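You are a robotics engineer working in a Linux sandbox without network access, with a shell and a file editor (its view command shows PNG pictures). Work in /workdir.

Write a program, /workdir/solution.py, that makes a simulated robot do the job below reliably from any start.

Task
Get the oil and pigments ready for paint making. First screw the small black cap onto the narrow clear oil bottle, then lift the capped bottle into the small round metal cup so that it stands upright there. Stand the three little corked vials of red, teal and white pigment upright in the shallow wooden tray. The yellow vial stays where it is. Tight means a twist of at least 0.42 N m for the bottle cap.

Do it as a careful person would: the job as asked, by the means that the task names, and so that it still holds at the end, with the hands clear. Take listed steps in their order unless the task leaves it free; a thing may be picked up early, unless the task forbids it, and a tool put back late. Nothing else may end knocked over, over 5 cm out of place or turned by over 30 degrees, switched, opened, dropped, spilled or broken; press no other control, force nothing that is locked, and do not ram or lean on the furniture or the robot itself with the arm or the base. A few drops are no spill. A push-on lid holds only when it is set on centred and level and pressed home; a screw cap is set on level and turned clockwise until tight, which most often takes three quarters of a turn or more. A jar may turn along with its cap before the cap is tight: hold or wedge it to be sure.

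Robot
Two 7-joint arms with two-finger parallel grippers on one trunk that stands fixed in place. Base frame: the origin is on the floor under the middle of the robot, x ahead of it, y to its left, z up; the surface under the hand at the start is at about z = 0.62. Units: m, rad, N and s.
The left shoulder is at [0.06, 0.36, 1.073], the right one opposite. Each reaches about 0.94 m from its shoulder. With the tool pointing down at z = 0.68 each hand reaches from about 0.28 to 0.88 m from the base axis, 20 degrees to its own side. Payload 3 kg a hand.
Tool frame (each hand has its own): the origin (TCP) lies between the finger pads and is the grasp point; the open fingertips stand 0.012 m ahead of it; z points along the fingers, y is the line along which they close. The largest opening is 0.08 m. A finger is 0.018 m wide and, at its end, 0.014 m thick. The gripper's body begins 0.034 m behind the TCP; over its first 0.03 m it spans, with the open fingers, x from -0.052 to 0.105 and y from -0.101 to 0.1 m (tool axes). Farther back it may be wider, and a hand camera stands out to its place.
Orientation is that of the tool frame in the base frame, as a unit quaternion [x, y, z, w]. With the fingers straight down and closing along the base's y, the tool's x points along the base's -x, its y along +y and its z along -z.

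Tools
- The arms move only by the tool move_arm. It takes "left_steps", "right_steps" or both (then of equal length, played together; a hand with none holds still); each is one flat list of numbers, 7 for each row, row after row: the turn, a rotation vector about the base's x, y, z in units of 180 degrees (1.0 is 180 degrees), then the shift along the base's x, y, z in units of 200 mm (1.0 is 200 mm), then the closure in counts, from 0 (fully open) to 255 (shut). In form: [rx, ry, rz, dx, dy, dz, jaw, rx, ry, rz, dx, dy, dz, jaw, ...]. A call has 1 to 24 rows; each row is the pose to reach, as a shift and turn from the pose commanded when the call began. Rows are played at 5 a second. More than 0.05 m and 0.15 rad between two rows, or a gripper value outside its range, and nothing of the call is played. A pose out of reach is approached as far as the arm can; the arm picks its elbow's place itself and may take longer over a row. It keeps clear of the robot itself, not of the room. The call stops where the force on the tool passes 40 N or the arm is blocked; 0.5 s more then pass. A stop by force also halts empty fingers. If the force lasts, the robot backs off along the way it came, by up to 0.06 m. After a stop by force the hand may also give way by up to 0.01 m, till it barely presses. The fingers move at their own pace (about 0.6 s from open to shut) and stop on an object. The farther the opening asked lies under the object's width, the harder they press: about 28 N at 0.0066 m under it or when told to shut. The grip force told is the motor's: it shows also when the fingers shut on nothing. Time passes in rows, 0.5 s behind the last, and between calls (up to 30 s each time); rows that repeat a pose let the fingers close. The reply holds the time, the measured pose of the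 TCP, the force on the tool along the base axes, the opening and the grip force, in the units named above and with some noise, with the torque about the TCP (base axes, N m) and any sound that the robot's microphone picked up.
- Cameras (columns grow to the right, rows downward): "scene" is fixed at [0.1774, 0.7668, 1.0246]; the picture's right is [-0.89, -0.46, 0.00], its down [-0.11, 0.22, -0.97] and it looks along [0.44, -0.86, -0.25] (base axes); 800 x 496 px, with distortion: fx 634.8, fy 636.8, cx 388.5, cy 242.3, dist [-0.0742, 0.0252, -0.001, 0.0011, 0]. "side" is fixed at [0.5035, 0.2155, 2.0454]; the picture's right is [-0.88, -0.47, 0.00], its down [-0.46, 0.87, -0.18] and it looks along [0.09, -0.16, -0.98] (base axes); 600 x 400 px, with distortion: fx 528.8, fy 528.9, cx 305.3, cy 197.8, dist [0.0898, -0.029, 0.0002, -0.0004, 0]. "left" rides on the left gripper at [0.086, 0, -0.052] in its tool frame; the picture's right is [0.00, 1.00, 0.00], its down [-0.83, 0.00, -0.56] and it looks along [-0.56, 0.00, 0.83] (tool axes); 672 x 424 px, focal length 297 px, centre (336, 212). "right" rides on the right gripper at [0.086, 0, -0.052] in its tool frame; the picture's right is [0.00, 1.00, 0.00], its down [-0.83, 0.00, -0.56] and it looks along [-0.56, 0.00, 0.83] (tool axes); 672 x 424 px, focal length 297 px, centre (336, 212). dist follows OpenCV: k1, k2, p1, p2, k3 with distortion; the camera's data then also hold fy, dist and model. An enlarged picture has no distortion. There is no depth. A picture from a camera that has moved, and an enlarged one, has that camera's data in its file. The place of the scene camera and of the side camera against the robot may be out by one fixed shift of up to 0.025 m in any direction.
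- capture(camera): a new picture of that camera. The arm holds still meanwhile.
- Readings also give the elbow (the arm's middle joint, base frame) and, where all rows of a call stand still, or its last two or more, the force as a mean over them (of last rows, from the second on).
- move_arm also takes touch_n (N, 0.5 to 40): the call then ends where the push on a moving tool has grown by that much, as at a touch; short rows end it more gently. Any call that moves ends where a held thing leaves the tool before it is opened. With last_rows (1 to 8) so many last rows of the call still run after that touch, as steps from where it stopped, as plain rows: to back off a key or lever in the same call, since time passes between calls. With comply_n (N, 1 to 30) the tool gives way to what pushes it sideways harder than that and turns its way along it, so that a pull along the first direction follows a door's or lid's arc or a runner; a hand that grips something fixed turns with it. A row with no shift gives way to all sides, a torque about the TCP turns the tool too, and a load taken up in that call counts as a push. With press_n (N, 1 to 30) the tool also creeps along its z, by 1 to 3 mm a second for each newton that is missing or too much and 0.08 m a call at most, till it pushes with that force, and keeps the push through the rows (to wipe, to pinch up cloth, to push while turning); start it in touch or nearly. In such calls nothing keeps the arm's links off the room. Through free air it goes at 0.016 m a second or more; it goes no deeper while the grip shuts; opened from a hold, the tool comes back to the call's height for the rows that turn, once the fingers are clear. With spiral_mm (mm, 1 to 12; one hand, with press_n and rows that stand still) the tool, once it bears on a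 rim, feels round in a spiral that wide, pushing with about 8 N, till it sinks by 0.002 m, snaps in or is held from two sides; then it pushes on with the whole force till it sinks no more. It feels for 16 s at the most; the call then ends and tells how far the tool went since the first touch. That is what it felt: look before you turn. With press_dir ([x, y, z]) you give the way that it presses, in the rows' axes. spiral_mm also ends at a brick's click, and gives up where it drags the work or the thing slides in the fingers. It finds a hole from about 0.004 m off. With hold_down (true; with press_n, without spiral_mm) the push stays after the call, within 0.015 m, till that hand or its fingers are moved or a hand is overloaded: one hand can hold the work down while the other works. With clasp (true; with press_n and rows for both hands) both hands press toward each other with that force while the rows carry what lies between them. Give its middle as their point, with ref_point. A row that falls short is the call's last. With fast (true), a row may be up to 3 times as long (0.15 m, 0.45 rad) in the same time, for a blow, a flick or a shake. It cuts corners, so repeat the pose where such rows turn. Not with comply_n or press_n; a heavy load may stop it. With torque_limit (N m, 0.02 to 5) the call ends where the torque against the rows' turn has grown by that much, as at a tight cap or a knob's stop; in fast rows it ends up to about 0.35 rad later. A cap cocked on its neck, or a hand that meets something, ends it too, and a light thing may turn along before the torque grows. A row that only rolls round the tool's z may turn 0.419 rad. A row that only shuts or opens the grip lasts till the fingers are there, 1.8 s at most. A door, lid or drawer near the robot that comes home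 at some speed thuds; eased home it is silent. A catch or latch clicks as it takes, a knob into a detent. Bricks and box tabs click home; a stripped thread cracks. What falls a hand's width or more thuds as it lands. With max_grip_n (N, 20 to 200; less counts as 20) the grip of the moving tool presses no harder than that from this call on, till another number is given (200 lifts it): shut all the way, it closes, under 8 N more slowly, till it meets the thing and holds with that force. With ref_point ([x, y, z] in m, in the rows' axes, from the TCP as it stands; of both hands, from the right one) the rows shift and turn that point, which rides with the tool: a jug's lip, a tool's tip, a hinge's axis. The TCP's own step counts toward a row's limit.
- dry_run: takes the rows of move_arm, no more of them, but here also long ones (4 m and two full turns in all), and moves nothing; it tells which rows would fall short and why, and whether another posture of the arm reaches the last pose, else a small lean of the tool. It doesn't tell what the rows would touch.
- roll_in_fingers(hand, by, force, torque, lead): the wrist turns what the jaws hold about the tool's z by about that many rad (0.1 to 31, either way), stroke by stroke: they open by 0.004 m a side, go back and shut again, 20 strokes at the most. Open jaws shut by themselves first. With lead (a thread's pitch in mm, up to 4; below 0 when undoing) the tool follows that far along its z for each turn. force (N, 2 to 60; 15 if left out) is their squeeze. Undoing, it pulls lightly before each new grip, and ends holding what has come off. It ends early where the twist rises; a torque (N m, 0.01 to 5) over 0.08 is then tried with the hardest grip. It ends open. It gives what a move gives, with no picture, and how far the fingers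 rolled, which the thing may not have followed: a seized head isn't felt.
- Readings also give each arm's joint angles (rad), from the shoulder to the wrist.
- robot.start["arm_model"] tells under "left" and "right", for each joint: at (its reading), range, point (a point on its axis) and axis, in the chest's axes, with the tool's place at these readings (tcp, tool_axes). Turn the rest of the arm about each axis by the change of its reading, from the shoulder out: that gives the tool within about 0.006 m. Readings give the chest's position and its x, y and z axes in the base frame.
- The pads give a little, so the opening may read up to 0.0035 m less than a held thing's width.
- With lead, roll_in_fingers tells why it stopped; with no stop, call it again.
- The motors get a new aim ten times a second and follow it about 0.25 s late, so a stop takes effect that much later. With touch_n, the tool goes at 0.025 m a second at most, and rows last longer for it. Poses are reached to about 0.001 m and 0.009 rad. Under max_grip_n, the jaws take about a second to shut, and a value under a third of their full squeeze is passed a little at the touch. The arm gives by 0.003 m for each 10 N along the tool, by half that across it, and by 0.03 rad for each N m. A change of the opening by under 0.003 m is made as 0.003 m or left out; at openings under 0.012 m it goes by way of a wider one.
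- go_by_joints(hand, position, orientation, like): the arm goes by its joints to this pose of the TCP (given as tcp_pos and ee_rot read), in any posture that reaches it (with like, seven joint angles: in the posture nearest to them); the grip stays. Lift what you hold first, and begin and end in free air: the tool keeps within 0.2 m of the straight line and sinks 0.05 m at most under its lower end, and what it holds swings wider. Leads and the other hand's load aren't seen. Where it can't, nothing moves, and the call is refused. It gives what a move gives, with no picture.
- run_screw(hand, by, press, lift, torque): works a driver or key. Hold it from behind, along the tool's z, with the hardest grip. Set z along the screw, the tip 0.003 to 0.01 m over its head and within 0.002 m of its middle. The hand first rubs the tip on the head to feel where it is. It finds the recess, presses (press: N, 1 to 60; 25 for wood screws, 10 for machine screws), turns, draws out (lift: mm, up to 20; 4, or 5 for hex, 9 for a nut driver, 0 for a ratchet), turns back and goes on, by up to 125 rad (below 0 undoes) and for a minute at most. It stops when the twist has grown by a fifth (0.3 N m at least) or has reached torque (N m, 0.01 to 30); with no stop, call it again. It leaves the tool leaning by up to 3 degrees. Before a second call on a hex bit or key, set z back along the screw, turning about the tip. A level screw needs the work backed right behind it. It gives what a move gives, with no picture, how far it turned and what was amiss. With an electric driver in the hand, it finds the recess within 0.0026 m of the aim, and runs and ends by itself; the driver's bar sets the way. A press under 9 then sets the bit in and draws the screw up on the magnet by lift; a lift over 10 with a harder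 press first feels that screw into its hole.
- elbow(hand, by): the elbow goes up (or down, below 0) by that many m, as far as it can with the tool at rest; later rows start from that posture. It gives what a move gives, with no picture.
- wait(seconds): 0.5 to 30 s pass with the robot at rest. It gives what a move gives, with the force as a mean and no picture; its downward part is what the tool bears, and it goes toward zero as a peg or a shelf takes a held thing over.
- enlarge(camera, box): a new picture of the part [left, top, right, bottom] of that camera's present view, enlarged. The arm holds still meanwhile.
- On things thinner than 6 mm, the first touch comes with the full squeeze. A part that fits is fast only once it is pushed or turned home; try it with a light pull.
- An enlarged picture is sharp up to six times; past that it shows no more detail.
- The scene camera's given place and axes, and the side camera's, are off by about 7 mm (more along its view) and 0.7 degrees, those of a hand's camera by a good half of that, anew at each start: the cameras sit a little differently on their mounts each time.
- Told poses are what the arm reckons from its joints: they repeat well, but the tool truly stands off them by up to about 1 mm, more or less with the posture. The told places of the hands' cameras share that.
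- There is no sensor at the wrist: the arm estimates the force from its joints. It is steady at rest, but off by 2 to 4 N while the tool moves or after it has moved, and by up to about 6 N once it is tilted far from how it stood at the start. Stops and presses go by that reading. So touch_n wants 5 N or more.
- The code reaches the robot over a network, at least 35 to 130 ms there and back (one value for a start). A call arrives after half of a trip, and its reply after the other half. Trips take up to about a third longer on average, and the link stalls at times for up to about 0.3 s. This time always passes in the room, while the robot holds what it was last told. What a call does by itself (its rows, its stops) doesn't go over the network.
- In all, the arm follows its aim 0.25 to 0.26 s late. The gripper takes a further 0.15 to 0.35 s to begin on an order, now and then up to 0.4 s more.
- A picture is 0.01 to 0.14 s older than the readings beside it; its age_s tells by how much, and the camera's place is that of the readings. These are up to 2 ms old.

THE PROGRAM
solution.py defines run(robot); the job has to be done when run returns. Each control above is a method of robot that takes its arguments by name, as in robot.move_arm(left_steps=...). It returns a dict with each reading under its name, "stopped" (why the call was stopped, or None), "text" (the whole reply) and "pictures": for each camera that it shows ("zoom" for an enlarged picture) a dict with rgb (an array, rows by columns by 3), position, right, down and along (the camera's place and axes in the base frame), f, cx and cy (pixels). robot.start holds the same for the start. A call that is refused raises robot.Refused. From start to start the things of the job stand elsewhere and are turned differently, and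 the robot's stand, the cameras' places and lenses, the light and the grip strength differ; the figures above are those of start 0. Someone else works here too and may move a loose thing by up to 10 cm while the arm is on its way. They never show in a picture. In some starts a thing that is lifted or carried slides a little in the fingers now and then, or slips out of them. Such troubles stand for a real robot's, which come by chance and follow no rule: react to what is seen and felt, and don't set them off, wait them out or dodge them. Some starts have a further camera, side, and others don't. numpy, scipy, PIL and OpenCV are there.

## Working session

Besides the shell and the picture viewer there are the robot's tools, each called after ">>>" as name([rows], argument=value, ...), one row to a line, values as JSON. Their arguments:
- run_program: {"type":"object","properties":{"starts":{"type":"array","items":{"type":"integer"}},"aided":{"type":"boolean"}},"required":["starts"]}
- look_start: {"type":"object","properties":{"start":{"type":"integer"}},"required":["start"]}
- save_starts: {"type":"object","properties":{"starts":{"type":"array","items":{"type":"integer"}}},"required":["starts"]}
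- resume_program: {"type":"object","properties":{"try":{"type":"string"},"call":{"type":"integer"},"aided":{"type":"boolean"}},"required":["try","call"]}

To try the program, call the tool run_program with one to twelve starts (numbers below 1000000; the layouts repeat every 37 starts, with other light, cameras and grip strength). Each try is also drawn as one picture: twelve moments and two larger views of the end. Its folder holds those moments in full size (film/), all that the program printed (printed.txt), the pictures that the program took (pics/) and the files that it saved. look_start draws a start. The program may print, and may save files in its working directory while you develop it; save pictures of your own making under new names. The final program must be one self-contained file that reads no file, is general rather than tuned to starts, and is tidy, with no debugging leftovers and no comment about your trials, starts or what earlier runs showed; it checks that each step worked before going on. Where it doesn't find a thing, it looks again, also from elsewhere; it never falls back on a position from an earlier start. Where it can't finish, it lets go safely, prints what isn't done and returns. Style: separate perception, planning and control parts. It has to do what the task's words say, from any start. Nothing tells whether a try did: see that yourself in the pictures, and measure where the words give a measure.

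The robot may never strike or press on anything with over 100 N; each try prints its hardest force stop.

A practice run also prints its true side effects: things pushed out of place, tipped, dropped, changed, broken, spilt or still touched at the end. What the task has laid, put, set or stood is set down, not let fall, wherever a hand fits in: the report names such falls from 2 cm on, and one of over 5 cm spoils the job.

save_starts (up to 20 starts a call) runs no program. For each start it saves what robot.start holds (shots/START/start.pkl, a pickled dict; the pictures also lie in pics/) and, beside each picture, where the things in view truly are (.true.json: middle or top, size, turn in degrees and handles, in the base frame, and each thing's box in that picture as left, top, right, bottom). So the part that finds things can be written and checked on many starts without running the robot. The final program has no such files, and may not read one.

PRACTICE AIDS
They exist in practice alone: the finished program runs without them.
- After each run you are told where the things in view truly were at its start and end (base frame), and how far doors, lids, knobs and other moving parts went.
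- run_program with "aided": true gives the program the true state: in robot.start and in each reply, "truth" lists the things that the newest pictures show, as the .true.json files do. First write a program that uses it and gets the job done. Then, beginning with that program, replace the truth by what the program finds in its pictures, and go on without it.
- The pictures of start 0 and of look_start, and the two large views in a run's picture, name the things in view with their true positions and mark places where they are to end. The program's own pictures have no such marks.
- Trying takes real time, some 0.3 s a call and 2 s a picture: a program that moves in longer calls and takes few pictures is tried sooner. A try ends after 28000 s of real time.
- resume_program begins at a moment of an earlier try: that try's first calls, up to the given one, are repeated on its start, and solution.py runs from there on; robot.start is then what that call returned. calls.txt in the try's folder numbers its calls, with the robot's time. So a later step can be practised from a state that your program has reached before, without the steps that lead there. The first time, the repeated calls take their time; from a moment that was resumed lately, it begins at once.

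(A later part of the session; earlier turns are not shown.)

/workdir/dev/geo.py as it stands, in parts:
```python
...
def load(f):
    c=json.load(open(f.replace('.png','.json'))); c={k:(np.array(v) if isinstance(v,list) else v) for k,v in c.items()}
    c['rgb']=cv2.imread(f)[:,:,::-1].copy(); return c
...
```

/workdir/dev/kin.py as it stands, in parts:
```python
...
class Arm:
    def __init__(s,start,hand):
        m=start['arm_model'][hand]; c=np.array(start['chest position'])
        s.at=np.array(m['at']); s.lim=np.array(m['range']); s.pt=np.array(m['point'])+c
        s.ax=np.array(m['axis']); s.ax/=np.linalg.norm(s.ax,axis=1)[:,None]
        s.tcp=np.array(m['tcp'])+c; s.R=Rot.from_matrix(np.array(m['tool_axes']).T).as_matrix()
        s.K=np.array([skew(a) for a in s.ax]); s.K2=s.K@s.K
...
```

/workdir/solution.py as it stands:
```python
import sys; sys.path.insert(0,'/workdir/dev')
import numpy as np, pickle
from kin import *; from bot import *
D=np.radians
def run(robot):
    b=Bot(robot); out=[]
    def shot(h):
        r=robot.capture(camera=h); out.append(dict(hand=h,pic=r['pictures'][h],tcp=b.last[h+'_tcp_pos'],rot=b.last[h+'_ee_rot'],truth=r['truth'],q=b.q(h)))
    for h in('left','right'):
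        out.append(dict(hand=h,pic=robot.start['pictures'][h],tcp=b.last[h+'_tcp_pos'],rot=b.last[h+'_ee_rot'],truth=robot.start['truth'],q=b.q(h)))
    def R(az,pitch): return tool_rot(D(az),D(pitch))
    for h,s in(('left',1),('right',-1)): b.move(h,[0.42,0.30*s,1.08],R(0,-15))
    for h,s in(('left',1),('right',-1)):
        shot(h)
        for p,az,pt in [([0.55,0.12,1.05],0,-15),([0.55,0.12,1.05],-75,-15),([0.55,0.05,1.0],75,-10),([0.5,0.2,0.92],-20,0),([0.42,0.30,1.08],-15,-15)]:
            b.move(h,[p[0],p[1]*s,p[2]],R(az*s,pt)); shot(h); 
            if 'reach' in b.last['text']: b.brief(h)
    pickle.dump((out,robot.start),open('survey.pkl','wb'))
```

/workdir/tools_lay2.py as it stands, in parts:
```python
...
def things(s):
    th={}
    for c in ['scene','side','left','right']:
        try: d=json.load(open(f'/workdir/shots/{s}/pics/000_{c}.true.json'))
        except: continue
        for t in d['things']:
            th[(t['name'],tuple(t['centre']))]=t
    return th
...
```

View /workdir/pics/m2.png

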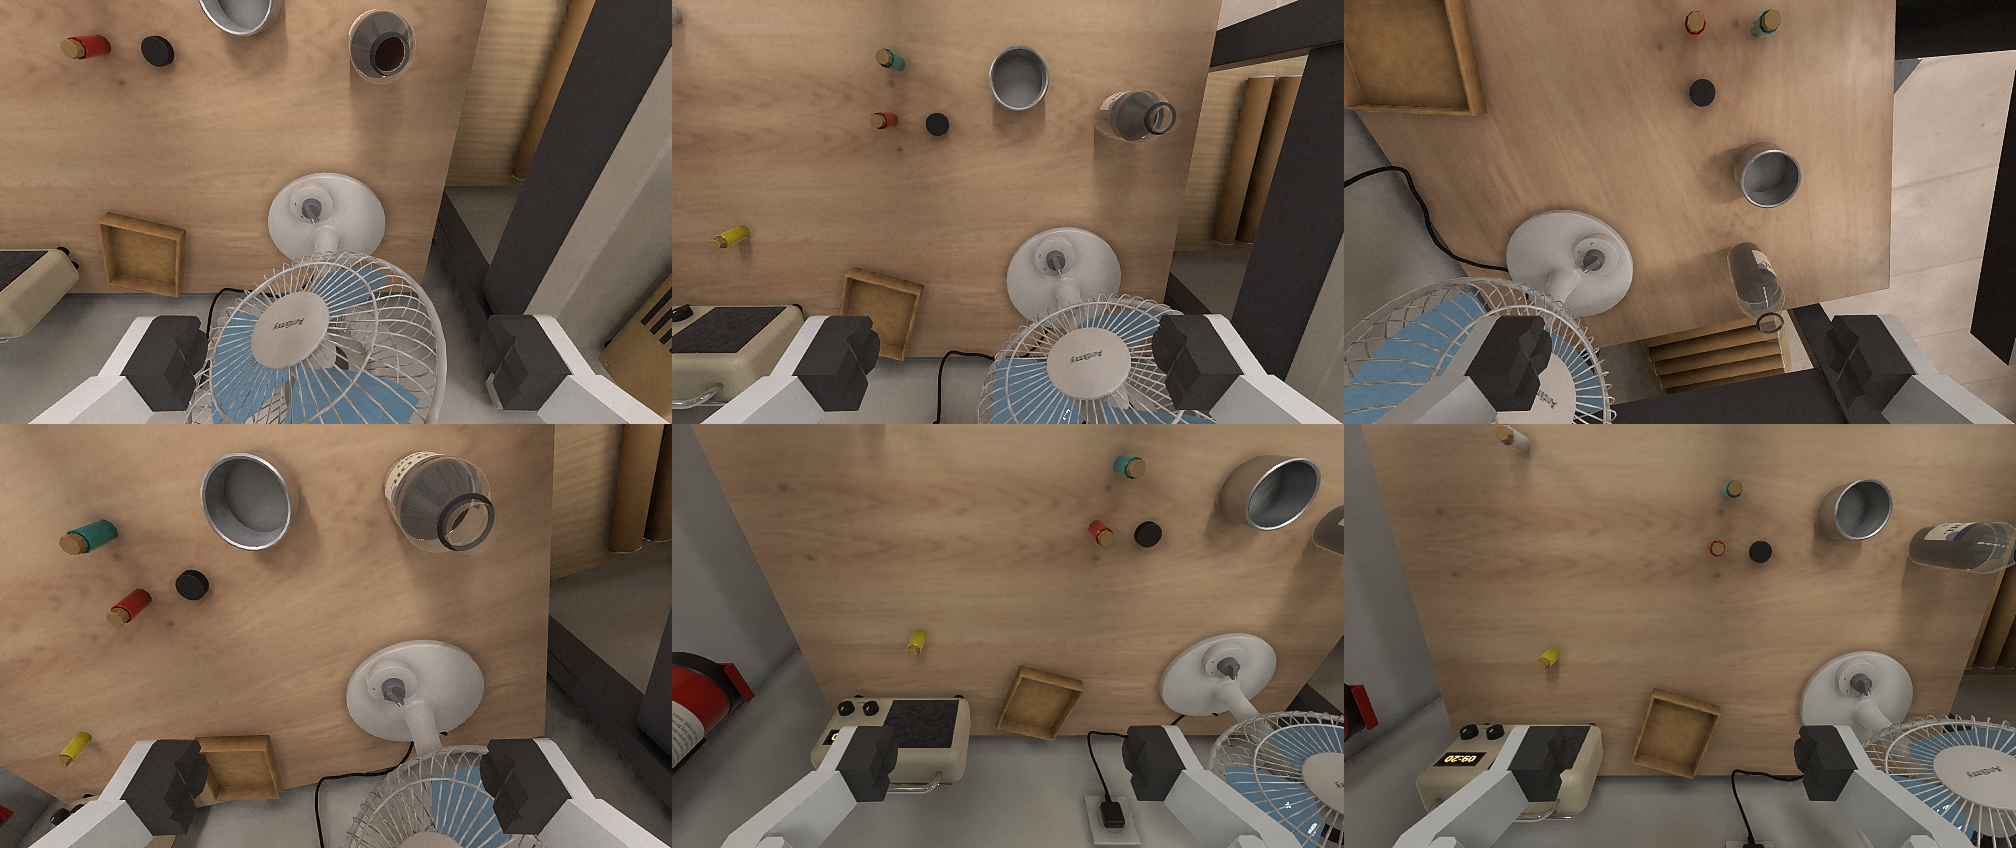

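```bash
cd /workdir
cat > parts/0_common.py <<'E'
"""Cap the oil bottle, stand it in the metal cup, and stand three pigment vials in the tray.

The file has four parts: what the things look like and measure, perception (hand cameras),
planning (kinematics, clearances, grips and routes) and control (moves, checks and the job).
"""
import heapq
from dataclasses import dataclass, field, replace

import cv2
import numpy as np
from scipy.spatial.transform import Rotation

# ======================================================================================
# The things and the bench
# ======================================================================================

HANDS = ("left", "right")
OTHER = {"left": "right", "right": "left"}
SIDE = {"left": 1.0, "right": -1.0}
UP = np.array([0.0, 0.0, 1.0])
BENCH_Z = 0.62

VIALS = ("red", "teal", "white")
TRAY_HALF = np.array([0.0825, 0.0675])
TRAY_HEIGHT, TRAY_WALL, TRAY_FLOOR = 0.03, 0.008, 0.008
CUP_FLOOR = 0.011
NECK_TOP, RING_HEIGHT = 0.168, 0.1512
FAN_FOOT, FAN_HEAD, FAN_HEAD_HEIGHT, FAN_HEAD_AHEAD = 0.1, 0.14, 0.265, 0.04


@dataclass(frozen=True)
class Shape:
    """A round thing as a stack of (radius, bottom, top), and where the fingers take it."""
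    stack: tuple
    grip_height: float = 0.0
    grip_width: float = 0.0

    @property
    def radius(self):
        return self.stack[0][0]

    @property
    def height(self):
        return self.stack[-1][2]


VIAL = Shape(((0.012, 0.0, 0.045), (0.0093, 0.045, 0.057)), 0.035, 0.024)
CAP = Shape(((0.017, 0.0, 0.016),), 0.014, 0.034)
CUP = Shape(((0.04, 0.0, 0.06),))
OPEN_BOTTLE = Shape(((0.032, 0.0, 0.115), (0.026, 0.115, 0.135), (0.017, 0.135, NECK_TOP)), 0.164, 0.034)
CAPPED_BOTTLE = Shape(OPEN_BOTTLE.stack[:2] + ((0.017, 0.135, 0.172),), 0.164, 0.034)
TRAY = Shape(((float(np.hypot(*TRAY_HALF)), 0.0, TRAY_HEIGHT),))
SHAPES = dict(bottle=OPEN_BOTTLE, cap=CAP, cup=CUP, tray=TRAY, red=VIAL, teal=VIAL, white=VIAL, yellow=VIAL)


@dataclass
class Thing:
    """A loose thing: pos is the middle of its foot, the third column of rot is its axis."""
    name: str
    shape: Shape
    pos: np.ndarray
    rot: np.ndarray = field(default_factory=lambda: np.eye(3))

    @property
    def axis(self):
        return self.rot[:, 2]

    @property
    def upright(self):
        return self.axis[2] > 0.9

    @property
    def grip_point(self):
        return self.pos + self.axis * self.shape.grip_height

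    def local(self, points):
        return (points - self.pos) @ self.rot


@dataclass
class Bench:
    """The bench top's corners, the fan's foot, and the footprints of whatever else stands on it."""
    low: np.ndarray
    high: np.ndarray
    fan: np.ndarray = None
    clutter: tuple = ()


class Trouble(Exception):
    """A step did not go as planned; the job looks again and starts that step anew."""


def norm(v):
    return np.linalg.norm(v, axis=-1)


def unit(v):
    return v / np.maximum(norm(v), 1e-12)[..., None]


def turn(vector):
    """Rotation matrices from rotation vectors of any batch shape."""
    vector = np.asarray(vector, float)
    return Rotation.from_rotvec(vector.reshape(-1, 3)).as_matrix().reshape(vector.shape + (3,))


def turn_between(start, end):
    """Rotation vectors, in base axes, that take the orientations start to end."""
    delta = end @ np.swapaxes(start, -1, -2)
    return Rotation.from_matrix(delta.reshape(-1, 3, 3)).as_rotvec().reshape(delta.shape[:-1])


def yawed(angle):
    return turn(np.multiply.outer(angle, UP))


def righting(axis):
    """The smallest rotation that brings axis upright."""
    return turn(unit(np.cross(axis, UP)) * np.arccos(np.clip(axis[2], -1, 1)))


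def tool_rotation(heading, tilt):
    """Fingers down and closing across heading, then swung toward heading by tilt.

    The camera is on the low side of the hand for a positive tilt, on the high side for a negative one.
    """
    return yawed(heading) @ turn(np.multiply.outer(tilt, [0.0, -1.0, 0.0])) @ np.diag([-1.0, 1.0, -1.0])
E
cat > parts/2_planning.py <<'E'
# ======================================================================================
# Planning: kinematics and clearances
# ======================================================================================

def hand_balls(opening):
    """Balls (x, y, z, radius) in the tool frame that cover the hand; the first six are the fingers."""
    fingers = [(0.0, side * (opening / 2 + out), z, radius) for side in (-1, 1)
               for out, z, radius in ((0.007, 0.004, 0.0105), (0.009, -0.009, 0.012), (0.013, -0.024, 0.015))]
    palm = [(0.0, y, -0.056, 0.025) for y in np.linspace(-0.083, 0.083, 9)]
    body = [(0.0, y, -0.088, 0.035) for y in np.linspace(-0.072, 0.072, 5)]
    box = [(-0.038, y, -0.062, 0.021) for y in (-0.012, 0.012)]
    camera = [(0.091, 0.0, -0.069, 0.024), (0.055, 0.0, -0.088, 0.017)]
    return np.array(fingers + palm + body + box + camera)


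def thing_balls(shape):
    """Balls in a thing's own frame that cover it while it is carried."""
    radius, small = shape.radius, min(0.008, shape.height / 2)
    around = np.linspace(0, 2 * np.pi, 12 if radius > 0.02 else 6, endpoint=False)
    foot = [((radius - small) * np.cos(a), (radius - small) * np.sin(a), small, small) for a in around]
    return np.array(foot + [(0.0, 0.0, z, radius) for z in np.arange(radius, 0.8 * shape.height, radius)])


def placed(balls, pos, rot):
    return pos[..., None, :] + balls[:, :3] @ np.swapaxes(rot, -1, -2)


class Arm:
    """Kinematics of one arm, for many postures at once."""
    STRAIGHT_ELBOW = 0.5
    LIMIT_MARGIN = 0.1

    def __init__(self, start, hand):
        model, chest = start["arm_model"][hand], np.array(start["chest position"])
        self.hand = hand
        self.zero = np.array(model["at"])
        self.low, self.high = np.array(model["range"], float).T
        self.low[3] = self.STRAIGHT_ELBOW
        self.points = np.array(model["point"]) + chest
        self.axes = unit(np.array(model["axis"], float))
        self.tcp = np.array(model["tcp"]) + chest
        self.tool = Rotation.from_matrix(np.array(model["tool_axes"]).T).as_matrix()
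        self.cross = np.cross(np.eye(3), self.axes[:, None])
        self.links, self.link_centres, self.link_radii = map(np.array, zip(*self._link_balls()))

    def _link_balls(self):
        shoulder, upper, elbow, wrist, flange = self.points[[0, 2, 3, 4, 6]]
        fore = self.axes[4] * np.sign(self.axes[4] @ (wrist - elbow))
        along = self.tool[:, 2]
        out = unit(flange - wrist - ((flange - wrist) @ along) * along)
        side, knuckle = np.cross(out, along), wrist + 0.088 * out
        return ([(2, shoulder + (upper - shoulder) * k, 0.075) for k in (0.35, 0.7)]
                + [(3, elbow + self.axes[3] * k, 0.075) for k in (-0.05, 0.05)]
                + [(3, wrist - fore * k, 0.07) for k in (0.37, 0.30)]
                + [(4, wrist - fore * back + side * aside, radius) for back, aside, radius in (
                    (0.23, 0.0, 0.068), (0.17, 0.045, 0.063), (0.12, 0.085, 0.048), (0.06, 0.09, 0.05),
                    (0.0, 0.08, 0.064))]
                + [(5, wrist, 0.062), (5, knuckle - 0.035 * along, 0.061), (5, knuckle + 0.015 * along, 0.059),
                   (6, knuckle + 0.07 * along, 0.054), (6, knuckle + 0.085 * along + 0.06 * self.tool[:, 1], 0.034)])

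    def _frames(self, joints):
        rot, shift = np.eye(3), np.zeros(3)
        rots, shifts = [], []
        for j in range(7):
            angle = (joints[..., j] - self.zero[j])[..., None, None]
            turned = rot @ (np.eye(3) + np.sin(angle) * self.cross[j]
                            + (1 - np.cos(angle)) * (self.cross[j] @ self.cross[j]))
            rot, shift = turned, shift + (rot - turned) @ self.points[j]
            rots.append(rot)
            shifts.append(shift)
        return np.stack(rots, -3), np.stack(shifts, -2)

    def _pose(self, rots, shifts):
        return rots[..., 6, :, :] @ self.tcp + shifts[..., 6, :], rots[..., 6, :, :] @ self.tool

    def pose(self, joints):
        return self._pose(*self._frames(joints))

    def link_balls(self, joints):
        rots, shifts = self._frames(joints)
        return (rots[..., self.links, :, :] @ self.link_centres[..., None])[..., 0] + shifts[..., self.links, :]

    def balls(self, joints, opening):
        """The whole arm and its hand in one posture, as rows of (x, y, z, radius)."""
        hand = hand_balls(opening)
        return np.vstack([np.c_[self.link_balls(joints), self.link_radii],
                          np.c_[placed(hand, *self.pose(joints)), hand[:, 3]]])

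    def solve(self, pos, rot, joints, rounds):
        """Least joint motion toward the poses, as the arm's controller does it: joints and whether they got there."""
        low, high = self.low + self.LIMIT_MARGIN, self.high - self.LIMIT_MARGIN
        for done in range(rounds + 1):
            rots, shifts = self._frames(joints)
            at, facing = self._pose(rots, shifts)
            error = np.concatenate([pos - at, 0.3 * turn_between(facing, rot)], -1)
            if done == rounds or norm(error).max() < 1e-4:
                break
            axes = (rots @ self.axes[..., None])[..., 0]
            points = (rots @ self.points[..., None])[..., 0] + shifts
            columns = np.concatenate([np.cross(axes, at[..., None, :] - points), 0.3 * axes], -1)
            for _ in range(2):
                normal = np.swapaxes(columns, -1, -2) @ columns + 1e-4 * np.eye(6)
                step = (columns @ np.linalg.solve(normal, error[..., None]))[..., 0]
                columns = columns * ~((joints <= low) & (step < 0) | (joints >= high) & (step > 0))[..., None]
            step *= 0.3 / np.maximum(np.abs(step).max(-1, keepdims=True), 0.3)
            joints = np.clip(joints + step, np.minimum(low, joints), np.maximum(high, joints))
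        return joints, norm(error) < 0.001

    def natural(self, pos, rot, twist=0.0):
        """Elbow-up postures for the poses, sought from the given twist of the forearm."""
        toward = pos - 0.2 * rot[..., 2] - self.points[0]
        joints = np.tile([0.0, 0.6, 0.0, 1.7, twist, 0.85, 0.0], pos.shape[:-1] + (1,))
        joints[..., 0] = np.arctan2(toward[..., 1], toward[..., 0]) * np.sign(self.axes[0, 2])
        across = (np.swapaxes(self.pose(joints)[1], -1, -2) @ rot)[..., :2, 1]
        roll = np.arctan2(-across[..., 0], across[..., 1]) * np.sign(self.axes[6] @ self.tool[:, 2])
        middle = (self.low[6] + self.high[6]) / 2
        joints[..., 6] = np.clip((roll - middle + np.pi) % (2 * np.pi) + middle - np.pi, self.low[6], self.high[6])
        return self.solve(pos, rot, joints, 30)

    def follow(self, joints, pos, rot):
        """Postures along paths of poses (path, step), and which paths can be followed."""
        postures, reached = [], True
        for k in range(pos.shape[1]):
            joints, there = self.solve(pos[:, k], rot[:, k], joints, 4)
            postures.append(joints)
            reached = reached & there
        return np.stack(postures, 1), reached

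    def strain(self, joints):
        """Cost of being near a joint's end or near full stretch."""
        room = np.minimum(joints - self.low, self.high - joints)
        return 2 * (np.clip(1 - room / 0.45, 0, None) ** 2).sum(-1)


def box_gap(points, low, high):
    out = np.maximum(np.subtract(low, points), np.subtract(points, high))
    return norm(np.maximum(out, 0)) + np.minimum(out.max(-1), 0)


def cylinder_gap(points, radius, bottom, top):
    flat = np.stack([np.hypot(points[..., 0], points[..., 1]), points[..., 2]], -1)
    return box_gap(flat, (-1.0, bottom), (radius, top))


def thing_gap(thing, points):
    local = thing.local(points)
    if thing.shape is TRAY:
        inner = TRAY_HALF - TRAY_WALL
        return np.maximum(box_gap(local, (*-TRAY_HALF, -1.0), (*TRAY_HALF, TRAY_HEIGHT)),
                          -box_gap(local, (*-inner, TRAY_FLOOR), (*inner, 1.0)))
    return np.min([cylinder_gap(local, *part) for part in thing.shape.stack], axis=0)


def room_gap(bench, points):
    """Distance to the fixed surroundings. What lies beside and behind the bench counts as solid."""
    x, y, z = np.moveaxis(points, -1, 0)
    inside = np.minimum(bench.high[0] - x, np.minimum(y - bench.low[1], bench.high[1] - y))
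    gaps = [np.hypot(np.maximum(inside + 0.06, 0), np.maximum(z - BENCH_Z - 0.33, 0)), inside + 0.19,
            cylinder_gap(points, 0.13, 0.0, 1.3), box_gap(points, (-1.0, -0.4, 0.0), (0.2, 0.4, 0.75))]
    gaps += [box_gap(points, (*low, 0.0), (*high, BENCH_Z + 0.23)) for low, high in bench.clutter]
    if bench.fan is not None:
        local = points - (*bench.fan, BENCH_Z)
        head = np.r_[-FAN_HEAD_AHEAD * unit(bench.fan), FAN_HEAD_HEIGHT]
        gaps += [cylinder_gap(local, FAN_FOOT, 0.0, 0.035), cylinder_gap(local, 0.07, 0.0, FAN_HEAD_HEIGHT),
                 norm(local - head) - FAN_HEAD - 0.01]
    return np.min(gaps, axis=0)


def risk(gap):
    """Cost of passing something at that distance."""
    return np.where(gap < 0, np.inf, 3 * np.clip(1 - gap / 0.025, 0, None) ** 2)


@dataclass
class Space:
    """What one arm has to keep clear of: the room, the loose things and the other arm."""
    arm: Arm
    bench: Bench
    things: list
    other_arm: np.ndarray

    def without(self, *names):
        return replace(self, things=[thing for thing in self.things if thing.name not in names])

    def gap(self, centres, radii):
        other = self.other_arm
        squares = (centres ** 2).sum(-1)[..., None] - 2 * centres @ other[:, :3].T + (other[:, :3] ** 2).sum(-1)
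        gaps = [room_gap(self.bench, centres), (np.sqrt(np.abs(squares)) - other[:, 3]).min(-1)]
        return (np.min(gaps + [thing_gap(thing, centres) for thing in self.things], axis=0) - radii).min(-1)

    def hand_gap(self, pos, rot, opening):
        balls = hand_balls(opening)
        centres = placed(balls, pos, rot)
        over_bench = (centres[..., 6:, 2] - balls[6:, 3]).min(-1) - BENCH_Z
        return np.minimum(self.gap(centres, balls[:, 3]), 2 * over_bench)

    def link_gap(self, joints):
        centres, radii = self.arm.link_balls(joints), self.arm.link_radii
        return np.minimum(self.gap(centres, radii), 2 * ((centres[..., 2] - radii).min(-1) - BENCH_Z))

    def arm_gap(self, joints, opening):
        return np.minimum(self.link_gap(joints), self.hand_gap(*self.arm.pose(joints), opening))

    def path_cost(self, joints, pos, rot, opening):
        """Cost of following paths of poses from the given postures, and the postures on the way."""
        postures, reached = self.arm.follow(joints, pos, rot)
        gap = np.minimum(self.link_gap(postures), self.hand_gap(pos, rot, opening)).min(1)
        return np.where(reached, risk(gap) + self.arm.strain(postures).max(1), np.inf), postures

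    def stand_cost(self, pos, rot, opening, way_out, twist=0.0):
        """Cost of standing at each pose and leaving it by the offsets way_out, and the postures for it."""
        path = pos[:, None] + np.concatenate([np.zeros_like(way_out[..., :1, :]), way_out], -2)
        rots = np.repeat(rot[:, None], path.shape[1], 1)
        cost, postures = np.full(len(pos), np.inf), np.zeros(path.shape[:2] + (7,))
        live = np.flatnonzero(norm(pos - 0.2 * rot[..., 2] - self.arm.points[0]) < 0.85)
        live = live[self.hand_gap(path[live], rots[live], opening).min(1) > 0]
        if len(live):
            joints, reached = self.arm.natural(pos[live], rot[live], twist)
            live, joints = live[reached], joints[reached]
        if len(live):
            cost[live], postures[live] = self.path_cost(joints, path[live], rots[live], opening)
        return cost, postures


# ======================================================================================
# Planning: grips, routes and places
# ======================================================================================

HEADINGS = np.radians(np.arange(-180, 180, 15.0))
HOVER = 0.075
RISE = np.outer([0.02, 0.045, HOVER], UP)
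FINGER_PLAY = 0.02
HOLD_TILT, HOLD_HEIGHT, HOLD_SHORT, HOLD_STANDOFF = np.radians(-88), 0.068, 0.004, 0.055
STROKE = np.radians(90)


@dataclass
class Grasp:
    hand: str
    pos: np.ndarray
    rot: np.ndarray
    postures: np.ndarray
    cost: float


@dataclass
class Load:
    """A thing in the fingers, with its pose in the tool frame."""
    name: str
    shape: Shape
    pos: np.ndarray
    rot: np.ndarray

    @classmethod
    def taken(cls, thing, pos, rot):
        return cls(thing.name, thing.shape, (thing.pos - pos) @ rot, rot.T @ thing.rot)

    def thing(self, pos, rot):
        return Thing(self.name, self.shape, pos + rot @ self.pos, rot @ self.rot)

    def balls(self):
        balls = thing_balls(self.shape)
        return np.c_[placed(balls, self.pos, self.rot), balls[:, 3]]


@dataclass
class Goal:
    """Places for a thing's foot with their costs, and the heights over the bench at which it may travel."""
    feet: np.ndarray
    costs: np.ndarray
    heights: tuple


@dataclass
class Route:
    """Tool poses from the lift to above the place, and the place of the thing's foot."""
    pos: np.ndarray
    rot: np.ndarray
    foot: np.ndarray
    cost: float


@dataclass
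class Capping:
    """One hand's hold on the bottle, and the other hand's grasp on the cap with its place on the neck."""
    hold: Grasp
    grasp: Grasp
    cost: float


def cheapest(costs, count):
    order = np.argsort(costs, axis=None)[:count]
    return order[np.isfinite(costs.ravel()[order])]


def grip_tilts(thing):
    """The tilts with which a thing may be taken, and what each costs."""
    if thing.shape is CAP:
        degrees = [0]
    elif thing.shape is VIAL:
        degrees = [0, 15, -15, -28, -40, -48]
    else:
        degrees = [0, 15, 30, 45, 60, -30, -45, -60]
    return [(np.radians(tilt), 1.5 * (tilt / 45) ** 2 + 0.3 * (tilt != 0)) for tilt in degrees]


def plan_grasps(space, thing, tilt):
    """The ways to take a thing with that tilt of the tool, best first."""
    rot = tool_rotation(HEADINGS, np.full(len(HEADINGS), tilt))
    pos = np.tile(thing.grip_point, (len(rot), 1))
    cost, postures = space.without(thing.name).stand_cost(pos, rot, thing.shape.grip_width + FINGER_PLAY, RISE)
    cost = cost + 0.03 * postures[:, 0, 6] ** 2
    return [Grasp(space.arm.hand, pos[k], rot[k], postures[k], cost[k]) for k in cheapest(cost, len(cost))]


def place_poses(load, rot, feet):
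    """Tool poses that stand the load upright on each foot, in every heading: positions, rotations, feet."""
    rots = np.tile(yawed(HEADINGS) @ righting(rot @ load.rot[:, 2]) @ rot, (len(feet), 1, 1))
    feet = np.repeat(feet, len(HEADINGS), 0)
    return feet - rots @ load.pos, rots, feet


def plan_route(space, load, grasps, goal, places=None):
    """The cheapest way to carry the load from one of the grasps to the goal: (grasp, route), or None."""
    space, width = space.without(load.name), load.shape.grip_width
    pos, rot, feet = place_poses(load, grasps[0].rot, goal.feet)
    cost, postures = space.stand_cost(pos, rot, width + FINGER_PLAY, RISE)
    cost = cost + np.repeat(goal.costs, len(HEADINGS))
    starts = np.array([grasp.postures[0] for grasp in grasps])
    pairs = np.array([grasp.cost for grasp in grasps])[:, None] + cost
    rough = pairs + 0.3 * norm(starts[:, None] - postures[:, 0])
    balls, best = load.balls(), None
    for tried, index in enumerate(cheapest(rough, 40)):
        if best and (tried >= 6 or rough.flat[index] > best[1].cost + 1):
            break
        g, p = np.unravel_index(index, rough.shape)
        paths, rots, extra = carry_paths(load, grasps[g], pos[p], rot[p], goal.heights)
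        level = slice(3, None)
        extra = extra + risk(space.gap(placed(balls, paths[:, level], rots[:, level]), balls[:, 3]).min(1))
        keep = cheapest(extra, 24)
        keep = keep[cheapest(extra[keep] + risk(space.hand_gap(paths[keep], rots[keep], width).min(1)), 6)]
        if not len(keep):
            continue
        down = paths[keep, -1:] + np.linspace(0, 1, 4)[1:, None] * (pos[p] - paths[keep, -1:])
        way, _ = space.path_cost(np.tile(starts[g], (len(keep), 1)),
                                 np.concatenate([paths[keep, ::2], down], 1),
                                 np.concatenate([rots[keep, ::2], np.repeat(rots[keep, -1:], 3, 1)], 1), width)
        total = rough.flat[index] + extra[keep] + way
        k = int(np.argmin(total))
        if total[k] < (best[1].cost if best else np.inf):
            best = grasps[g], Route(paths[keep[k]], rots[keep[k]], feet[p], total[k])
    return best


def carry_paths(load, grasp, pos, rot, heights):
    """Level paths from a grasp to above a place, straight or bowed, turning either way round, and their costs."""
    share = np.linspace(0, 1, 33)
    upright = righting(grasp.rot @ load.rot[:, 2])
    lean, spin = turn_between(np.eye(3), upright), turn_between(upright @ grasp.rot, rot)[2]
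    foot_under_tool = -(rot @ load.pos)[2]
    across = np.cross(UP, unit((pos - grasp.pos) * (1, 1, 0)))
    paths, rots, costs = [], [], []
    for way in [spin] + [spin - 2 * np.pi * np.sign(spin)] * int(abs(spin) > 1.5):
        turning = yawed(way * share) @ turn(np.outer(share, lean)) @ grasp.rot
        for height in heights:
            z = BENCH_Z + height + foot_under_tool
            start, end = np.r_[grasp.pos[:2], z], np.r_[pos[:2], z]
            lift = grasp.pos + np.outer([0.0, 0.25, 0.5, 0.75], start - grasp.pos)
            for bow in (0.0, 0.04, -0.04, 0.08, -0.08, 0.14, -0.14):
                level = start + np.outer(share, end - start) + np.outer(bow * np.sin(np.pi * share), across)
                paths.append(np.vstack([lift, level]))
                rots.append(np.concatenate([np.tile(grasp.rot, (4, 1, 1)), turning]))
                costs.append(15 * (height - heights[0]) + 4 * abs(bow) + 0.05 * abs(way))
    return np.array(paths), np.array(rots), np.array(costs)


def plan_transfer(spaces, thing, goal):
    """The cheapest grasp and route, by either hand, that stand a thing on the goal; or None."""
    best = None
    for tilt, price in sorted(grip_tilts(thing), key=lambda option: option[1]):
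        for space in spaces:
            if best and best[1].cost < price + 1.5:
                return best
            grasps = [replace(grasp, cost=grasp.cost + price) for grasp in plan_grasps(space, thing, tilt)]
            plan = grasps and plan_route(space, Load.taken(thing, grasps[0].pos, grasps[0].rot), grasps, goal)
            if plan and (not best or plan[1].cost < best[1].cost):
                best = plan
    return best
E
cat > build.py <<'E'
import sys,glob
parts=sorted(glob.glob('/workdir/parts/[0-9]_*.py'))
src='\n\n'.join(open(p).read().rstrip('\n')+'\n' for p in parts)
open('/workdir/dev/sol.py','w').write(src)
if len(sys.argv)>1:
    extra='' if sys.argv[1]=='final' else '\n\n'+open(f'/workdir/dev/{sys.argv[1]}.py').read()
    open('/workdir/solution.py','w').write(src+extra)
print(src.count('\n'),'lines')
E
cat > dev/lay.py <<'E'
import sys; sys.path[:0]=['/workdir','/workdir/dev']
import pickle,time,numpy as np
from sol import *
from tools_lay2 import things as _things
np.set_printoptions(precision=3,suppress=True,linewidth=200)
def true_bench(sh):
    return Bench(np.array([0.358,-0.528])+sh,np.array([1.075,0.468])+sh,np.array([0.895,0.272])+sh,((np.array([0.915,-0.485])+sh,np.array([1.075,-0.215])+sh),))
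def layout(s):
    st=pickle.load(open(f'/workdir/shots/{s}/start.pkl','rb')); T={}; vs=list(VIALS)
    for t in _things(s).values():
        n={'bottle cap':'cap','linseed oil bottle':'bottle','medium cup':'cup','pigment vial':'v','vial tray':'tray'}.get(t['name'])
        if n=='v': n='yellow' if t['yaw']==0 and 'yellow' not in T else vs.pop(0)
        if n: T[n]=Thing(n,SHAPES[n],np.array([*t['centre'][:2],BENCH_Z]),yawed(np.radians(t['yaw'])))
    return st,T,true_bench(T['cap'].pos[:2]-[0.61,0.06])
def homes(arms):
    return {h:arms[h].natural(np.array([0.36,0.34*SIDE[h],1.06]),tool_rotation(-0.5*SIDE[h],0.0))[0] for h in HANDS}
def spaces(arms,T,B,q): return [Space(arms[h],B,list(T.values()),arms[OTHER[h]].balls(q[OTHER[h]],0.08)) for h in HANDS]
def tilt_of(R): return round(np.degrees(np.arcsin(-R[2,0])))
E
cat > dev/t1.py <<'E'
from lay import *
for s in range(37):
    st,T,B=layout(s); arms={h:Arm(st,h) for h in HANDS}; q=homes(arms); t=time.time()
    if s==0: print(q)
    del T['cap']; T['bottle'].shape=CAPPED_BOTTLE
    p=plan_transfer(spaces(arms,T,B,q),T['bottle'],Goal((T['cup'].pos+UP*CUP_FLOOR)[None],np.zeros(1),(0.08,0.1)))
    print(s,len(T),T['bottle'].pos[:2],T['cup'].pos[:2],p and (p[0].hand,tilt_of(p[0].rot),'%.2f %.2f'%(p[0].cost,p[1].cost),p[0].postures[0]),'%.1fs'%(time.time()-t))
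E
python3 build.py && cd dev && python3 t1.py
```

```text
517 lines
{'left': array([ 0.067, -0.807, -0.   ,  2.805,  0.   ,  1.143, -0.433]), 'right': array([ 0.066, -0.807,  0.   ,  2.805,  0.   ,  1.143, -0.434])}
0 7 [0.584 0.334] [0.698 0.042] ('left', 0, '0.01 0.50', array([0.05 , 0.472, 0.   , 2.289, 0.   , 0.381, 0.573])) 0.4s
1 6 [0.499 0.283] [0.451 0.134] ('left', 0, '0.00 0.24', array([ 0.174,  0.342, -0.   ,  2.552,  0.   ,  0.248, -0.088])) 0.4s
2 7 [0.417 0.33 ] [0.856 0.025] ('left', -30, '0.98 2.27', array([ 0.455,  0.301, -0.238,  2.577, -0.492,  0.699, -0.385])) 1.4s
3 6 [0.381 0.236] [ 0.855 -0.015] ('right', 30, '0.99 1.68', array([ 0.669,  0.805,  0.437,  1.956,  0.315,  0.001, -0.972])) 0.5s
4 7 [0.556 0.231] [ 0.763 -0.035] ('right', 0, '0.00 0.28', array([ 0.873,  1.112, -0.   ,  1.056,  0.   ,  0.973,  0.087])) 0.4sTraceback (most recent call last):
  File "/workdir/dev/t1.py", line 3, in <module>
    st,T,B=layout(s); arms={h:Arm(st,h) for h in HANDS}; q=homes(arms); t=time.time()
           ~~~~~~^^^
  File "/workdir/dev/lay.py", line 14, in layout
    return st,T,true_bench(T['cap'].pos[:2]-[0.61,0.06])
                           ~^^^^^^^
KeyError: 'cap'
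```

```bash
cd /workdir && python3 - <<'E'
import sys; sys.path.insert(0,'/workdir')
from tools_lay2 import things
for s in range(37):
    n=[t['name'] for t in things(s).values()]
    c=sum(x in('bottle cap','linseed oil bottle','medium cup','pigment vial','vial tray') for x in n)
    if c<8: print(s,c,end='; ')
E
```

```text
1 7; 3 7; 5 7; 6 7; 7 7; 8 7; 10 7; 16 7; 24 7; 25 7; 33 7; 
```

>>> save_starts(starts=[38,40,42,43,44,45,47,53,61,62,70,75,77,79,80,81,82,84,90,98])

```text
shots/38: start.pkl, pics/000_scene.true.json, pics/000_right.true.json, pics/000_left.true.json, pics/000_side.true.json
shots/40: start.pkl, pics/000_scene.true.json, pics/000_right.true.json, pics/000_left.true.json, pics/000_side.true.json
shots/42: start.pkl, pics/000_scene.true.json, pics/000_right.true.json, pics/000_left.true.json, pics/000_side.true.json
shots/43: start.pkl, pics/000_scene.true.json, pics/000_right.true.json, pics/000_left.true.json, pics/000_side.true.json
shots/44: start.pkl, pics/000_scene.true.json, pics/000_right.true.json, pics/000_left.true.json, pics/000_side.true.json
shots/45: start.pkl, pics/000_scene.true.json, pics/000_right.true.json, pics/000_left.true.json, pics/000_side.true.json
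shots/47: start.pkl, pics/000_scene.true.json, pics/000_right.true.json, pics/000_left.true.json, pics/000_side.true.json
shots/53: start.pkl, pics/000_scene.true.json, pics/000_right.true.json, pics/000_left.true.json, pics/000_side.true.json
shots/61: start.pkl, pics/000_scene.true.json, pics/000_right.true.json, pics/000_left.true.json, pics/000_side.true.json
shots/62: start.pkl, pics/000_scene.true.json, pics/000_right.true.json, pics/000_left.true.json, pics/000_side.true.json
shots/70: start.pkl, pics/000_scene.true.json, pics/000_right.true.json, pics/000_left.true.json, pics/000_side.true.json
shots/75: start.pkl, pics/000_scene.true.json, pics/000_right.true.json, pics/000_left.true.json, pics/000_side.true.json
shots/77: start.pkl, pics/000_scene.true.json, pics/000_right.true.json, pics/000_left.true.json, pics/000_side.true.json
shots/79: start.pkl, pics/000_scene.true.json, pics/000_right.true.json, pics/000_left.true.json, pics/000_side.true.json
shots/80: start.pkl, pics/000_scene.true.json, pics/000_right.true.json, pics/000_left.true.json, pics/000_side.true.json
shots/81: start.pkl, pics/000_scene.true.json, pics/000_right.true.json, pics/000_left.true.json, pics/000_side.true.json
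shots/82: start.pkl, pics/000_scene.true.json, pics/000_right.true.json, pics/000_left.true.json, pics/000_side.true.json
shots/84: start.pkl, pics/000_scene.true.json, pics/000_right.true.json, pics/000_left.true.json, pics/000_side.true.json
shots/90: start.pkl, pics/000_scene.true.json, pics/000_right.true.json, pics/000_left.true.json, pics/000_side.true.json
shots/98: start.pkl, pics/000_scene.true.json, pics/000_right.true.json, pics/000_left.true.json, pics/000_side.true.json
```

```bash
cd /workdir && cd dev && python3 - <<'E'
import re
s=open('lay.py').read()
s=s.replace("""    for t in _things(s).values():""","""    full=[k for k in (s+37,s+74) if os.path.exists(f'/workdir/shots/{k}')]+[s]
    for t in _things(full[0]).values():""").replace("import pickle,time","import os,pickle,time").replace("np.array([0.36,0.34*SIDE[h],1.06])","np.array([0.42,0.34*SIDE[h],1.08])")
open('lay.py','w').write(s)
E
python3 t1.py
```

```text
{'left': array([ 0.056, -0.596, -0.   ,  2.62 ,  0.   ,  1.118, -0.444]), 'right': array([ 0.055, -0.596,  0.   ,  2.619,  0.   ,  1.118, -0.445])}
0 7 [0.584 0.334] [0.698 0.042] ('left', 0, '0.01 0.50', array([0.05 , 0.472, 0.   , 2.289, 0.   , 0.381, 0.573])) 0.4s
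1 7 [0.499 0.283] [0.451 0.134] ('left', 0, '0.00 0.24', array([ 0.174,  0.342, -0.   ,  2.552,  0.   ,  0.248, -0.088])) 0.4s
2 7 [0.417 0.33 ] [0.856 0.025] ('left', -30, '0.98 2.27', array([ 0.455,  0.301, -0.238,  2.577, -0.492,  0.699, -0.385])) 1.4s
3 7 [0.381 0.236] [ 0.855 -0.015] ('right', 30, '0.99 1.68', array([ 0.669,  0.805,  0.437,  1.956,  0.315,  0.001, -0.972])) 0.5s
4 7 [0.556 0.231] [ 0.763 -0.035] ('right', 0, '0.41 1.43', array([ 0.873,  1.112, -0.   ,  1.056,  0.   ,  0.973,  0.087])) 0.4s
5 6 [0.594 0.406] [0.882 0.132] ('left', -45, '1.82 2.68', array([ 0.57 ,  0.65 , -0.485,  2.129, -0.786,  0.725, -0.739])) 1.6s
6 7 [0.519 0.197] [0.892 0.048] ('left', -60, '2.97 6.41', array([ 0.931,  0.741, -0.33 ,  1.966, -0.615,  1.24 , -0.519])) 1.7s
7 7 [0.633 0.343] [0.79  0.097] ('left', 15, '0.49 1.34', array([ 0.256,  0.559, -0.223,  2.244, -0.222,  0.136,  0.819])) 0.3s
8 6 [0.578 0.501] [0.775 0.138] ('left', 15, '0.49 1.15', array([-0.005,  0.503, -0.259,  2.37 , -0.247,  0.063,  0.811])) 0.9s
9 7 [0.562 0.415] [0.901 0.13 ] ('left', -60, '2.98 7.68', array([ 0.69 ,  0.705, -0.523,  2.159, -0.922,  0.905, -0.55 ])) 1.4s
10 6 [ 0.554 -0.032] [0.785 0.011] ('left', 15, '0.49 0.98', array([ 0.865,  0.66 , -0.189,  2.02 , -0.209,  0.279,  0.921])) 0.4s
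11 7 [0.5   0.213] [0.875 0.08 ] ('left', -45, '1.81 3.43', array([ 0.972,  0.534, -0.431,  2.297, -0.784,  0.792, -0.582])) 3.2s
12 7 [0.5   0.334] [0.685 0.058] ('left', 0, '0.00 0.52', array([ 0.059,  0.334, -0.   ,  2.568, -0.   ,  0.239,  0.059])) 0.4s
13 7 [0.502 0.207] [ 0.6   -0.058] ('left', 0, '0.00 0.46', array([0.333, 0.377, 0.   , 2.481, 0.   , 0.284, 0.072])) 0.4s
14 7 [0.479 0.29 ] [0.658 0.088] ('left', 0, '0.04 0.53', array([0.165, 0.31 , 0.   , 2.618, 0.   , 0.213, 0.165])) 0.4s
15 7 [0.589 0.185] [ 0.829 -0.072] ('right', 15, '0.47 0.83', array([ 0.854,  0.944, -0.058,  1.462, -0.064,  0.486,  0.355])) 0.4s
16 7 [0.582 0.271] [0.871 0.064] ('left', -45, '1.82 4.20', array([ 0.835,  0.639, -0.491,  2.152, -0.8  ,  0.715, -0.727])) 1.1s
17 7 [0.586 0.182] [0.75 0.06] ('left', 15, '0.51 0.96', array([ 0.622,  0.536, -0.284,  2.27 , -0.317,  0.201,  1.217])) 0.7s
18 7 [0.424 0.183] [0.769 0.038] ('right', 15, '0.50 1.00', array([ 0.817,  0.702,  0.161,  1.937,  0.175,  0.303, -0.804])) 0.7s
19 7 [0.518 0.048] [0.8   0.089] ('left', 15, '0.54 1.19', array([ 0.898,  0.536, -0.278,  2.236, -0.346,  0.305,  1.515])) 0.4s
20 7 [0.675 0.038] [0.8  0.11] ('left', 15, '0.51 0.82', array([ 0.662,  0.809, -0.172,  1.696, -0.211,  0.528,  1.251])) 0.8s
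21 7 [0.617 0.307] [0.497 0.24 ] ('left', 30, '1.98 3.80', array([-0.551,  0.688,  0.634,  2.382,  0.3  , -0.276, -0.952])) 2.8s
22 7 [0.431 0.181] [ 0.868 -0.005] ('right', 45, '1.96 2.93', array([ 0.089,  1.07 ,  0.92 ,  2.06 ,  0.432, -0.219, -1.542])) 2.7s
23 7 [0.621 0.229] [ 0.88  -0.018] ('right', 45, '2.87 5.09', array([ 0.842,  1.114, -0.044,  1.428, -0.009, -0.184,  0.062])) 1.2sTraceback (most recent call last):
  File "/workdir/dev/t1.py", line 3, in <module>
    st,T,B=layout(s); arms={h:Arm(st,h) for h in HANDS}; q=homes(arms); t=time.time()
           ~~~~~~^^^
  File "/workdir/dev/lay.py", line 15, in layout
    return st,T,true_bench(T['cap'].pos[:2]-[0.61,0.06])
                           ~^^^^^^^
KeyError: 'cap'
```

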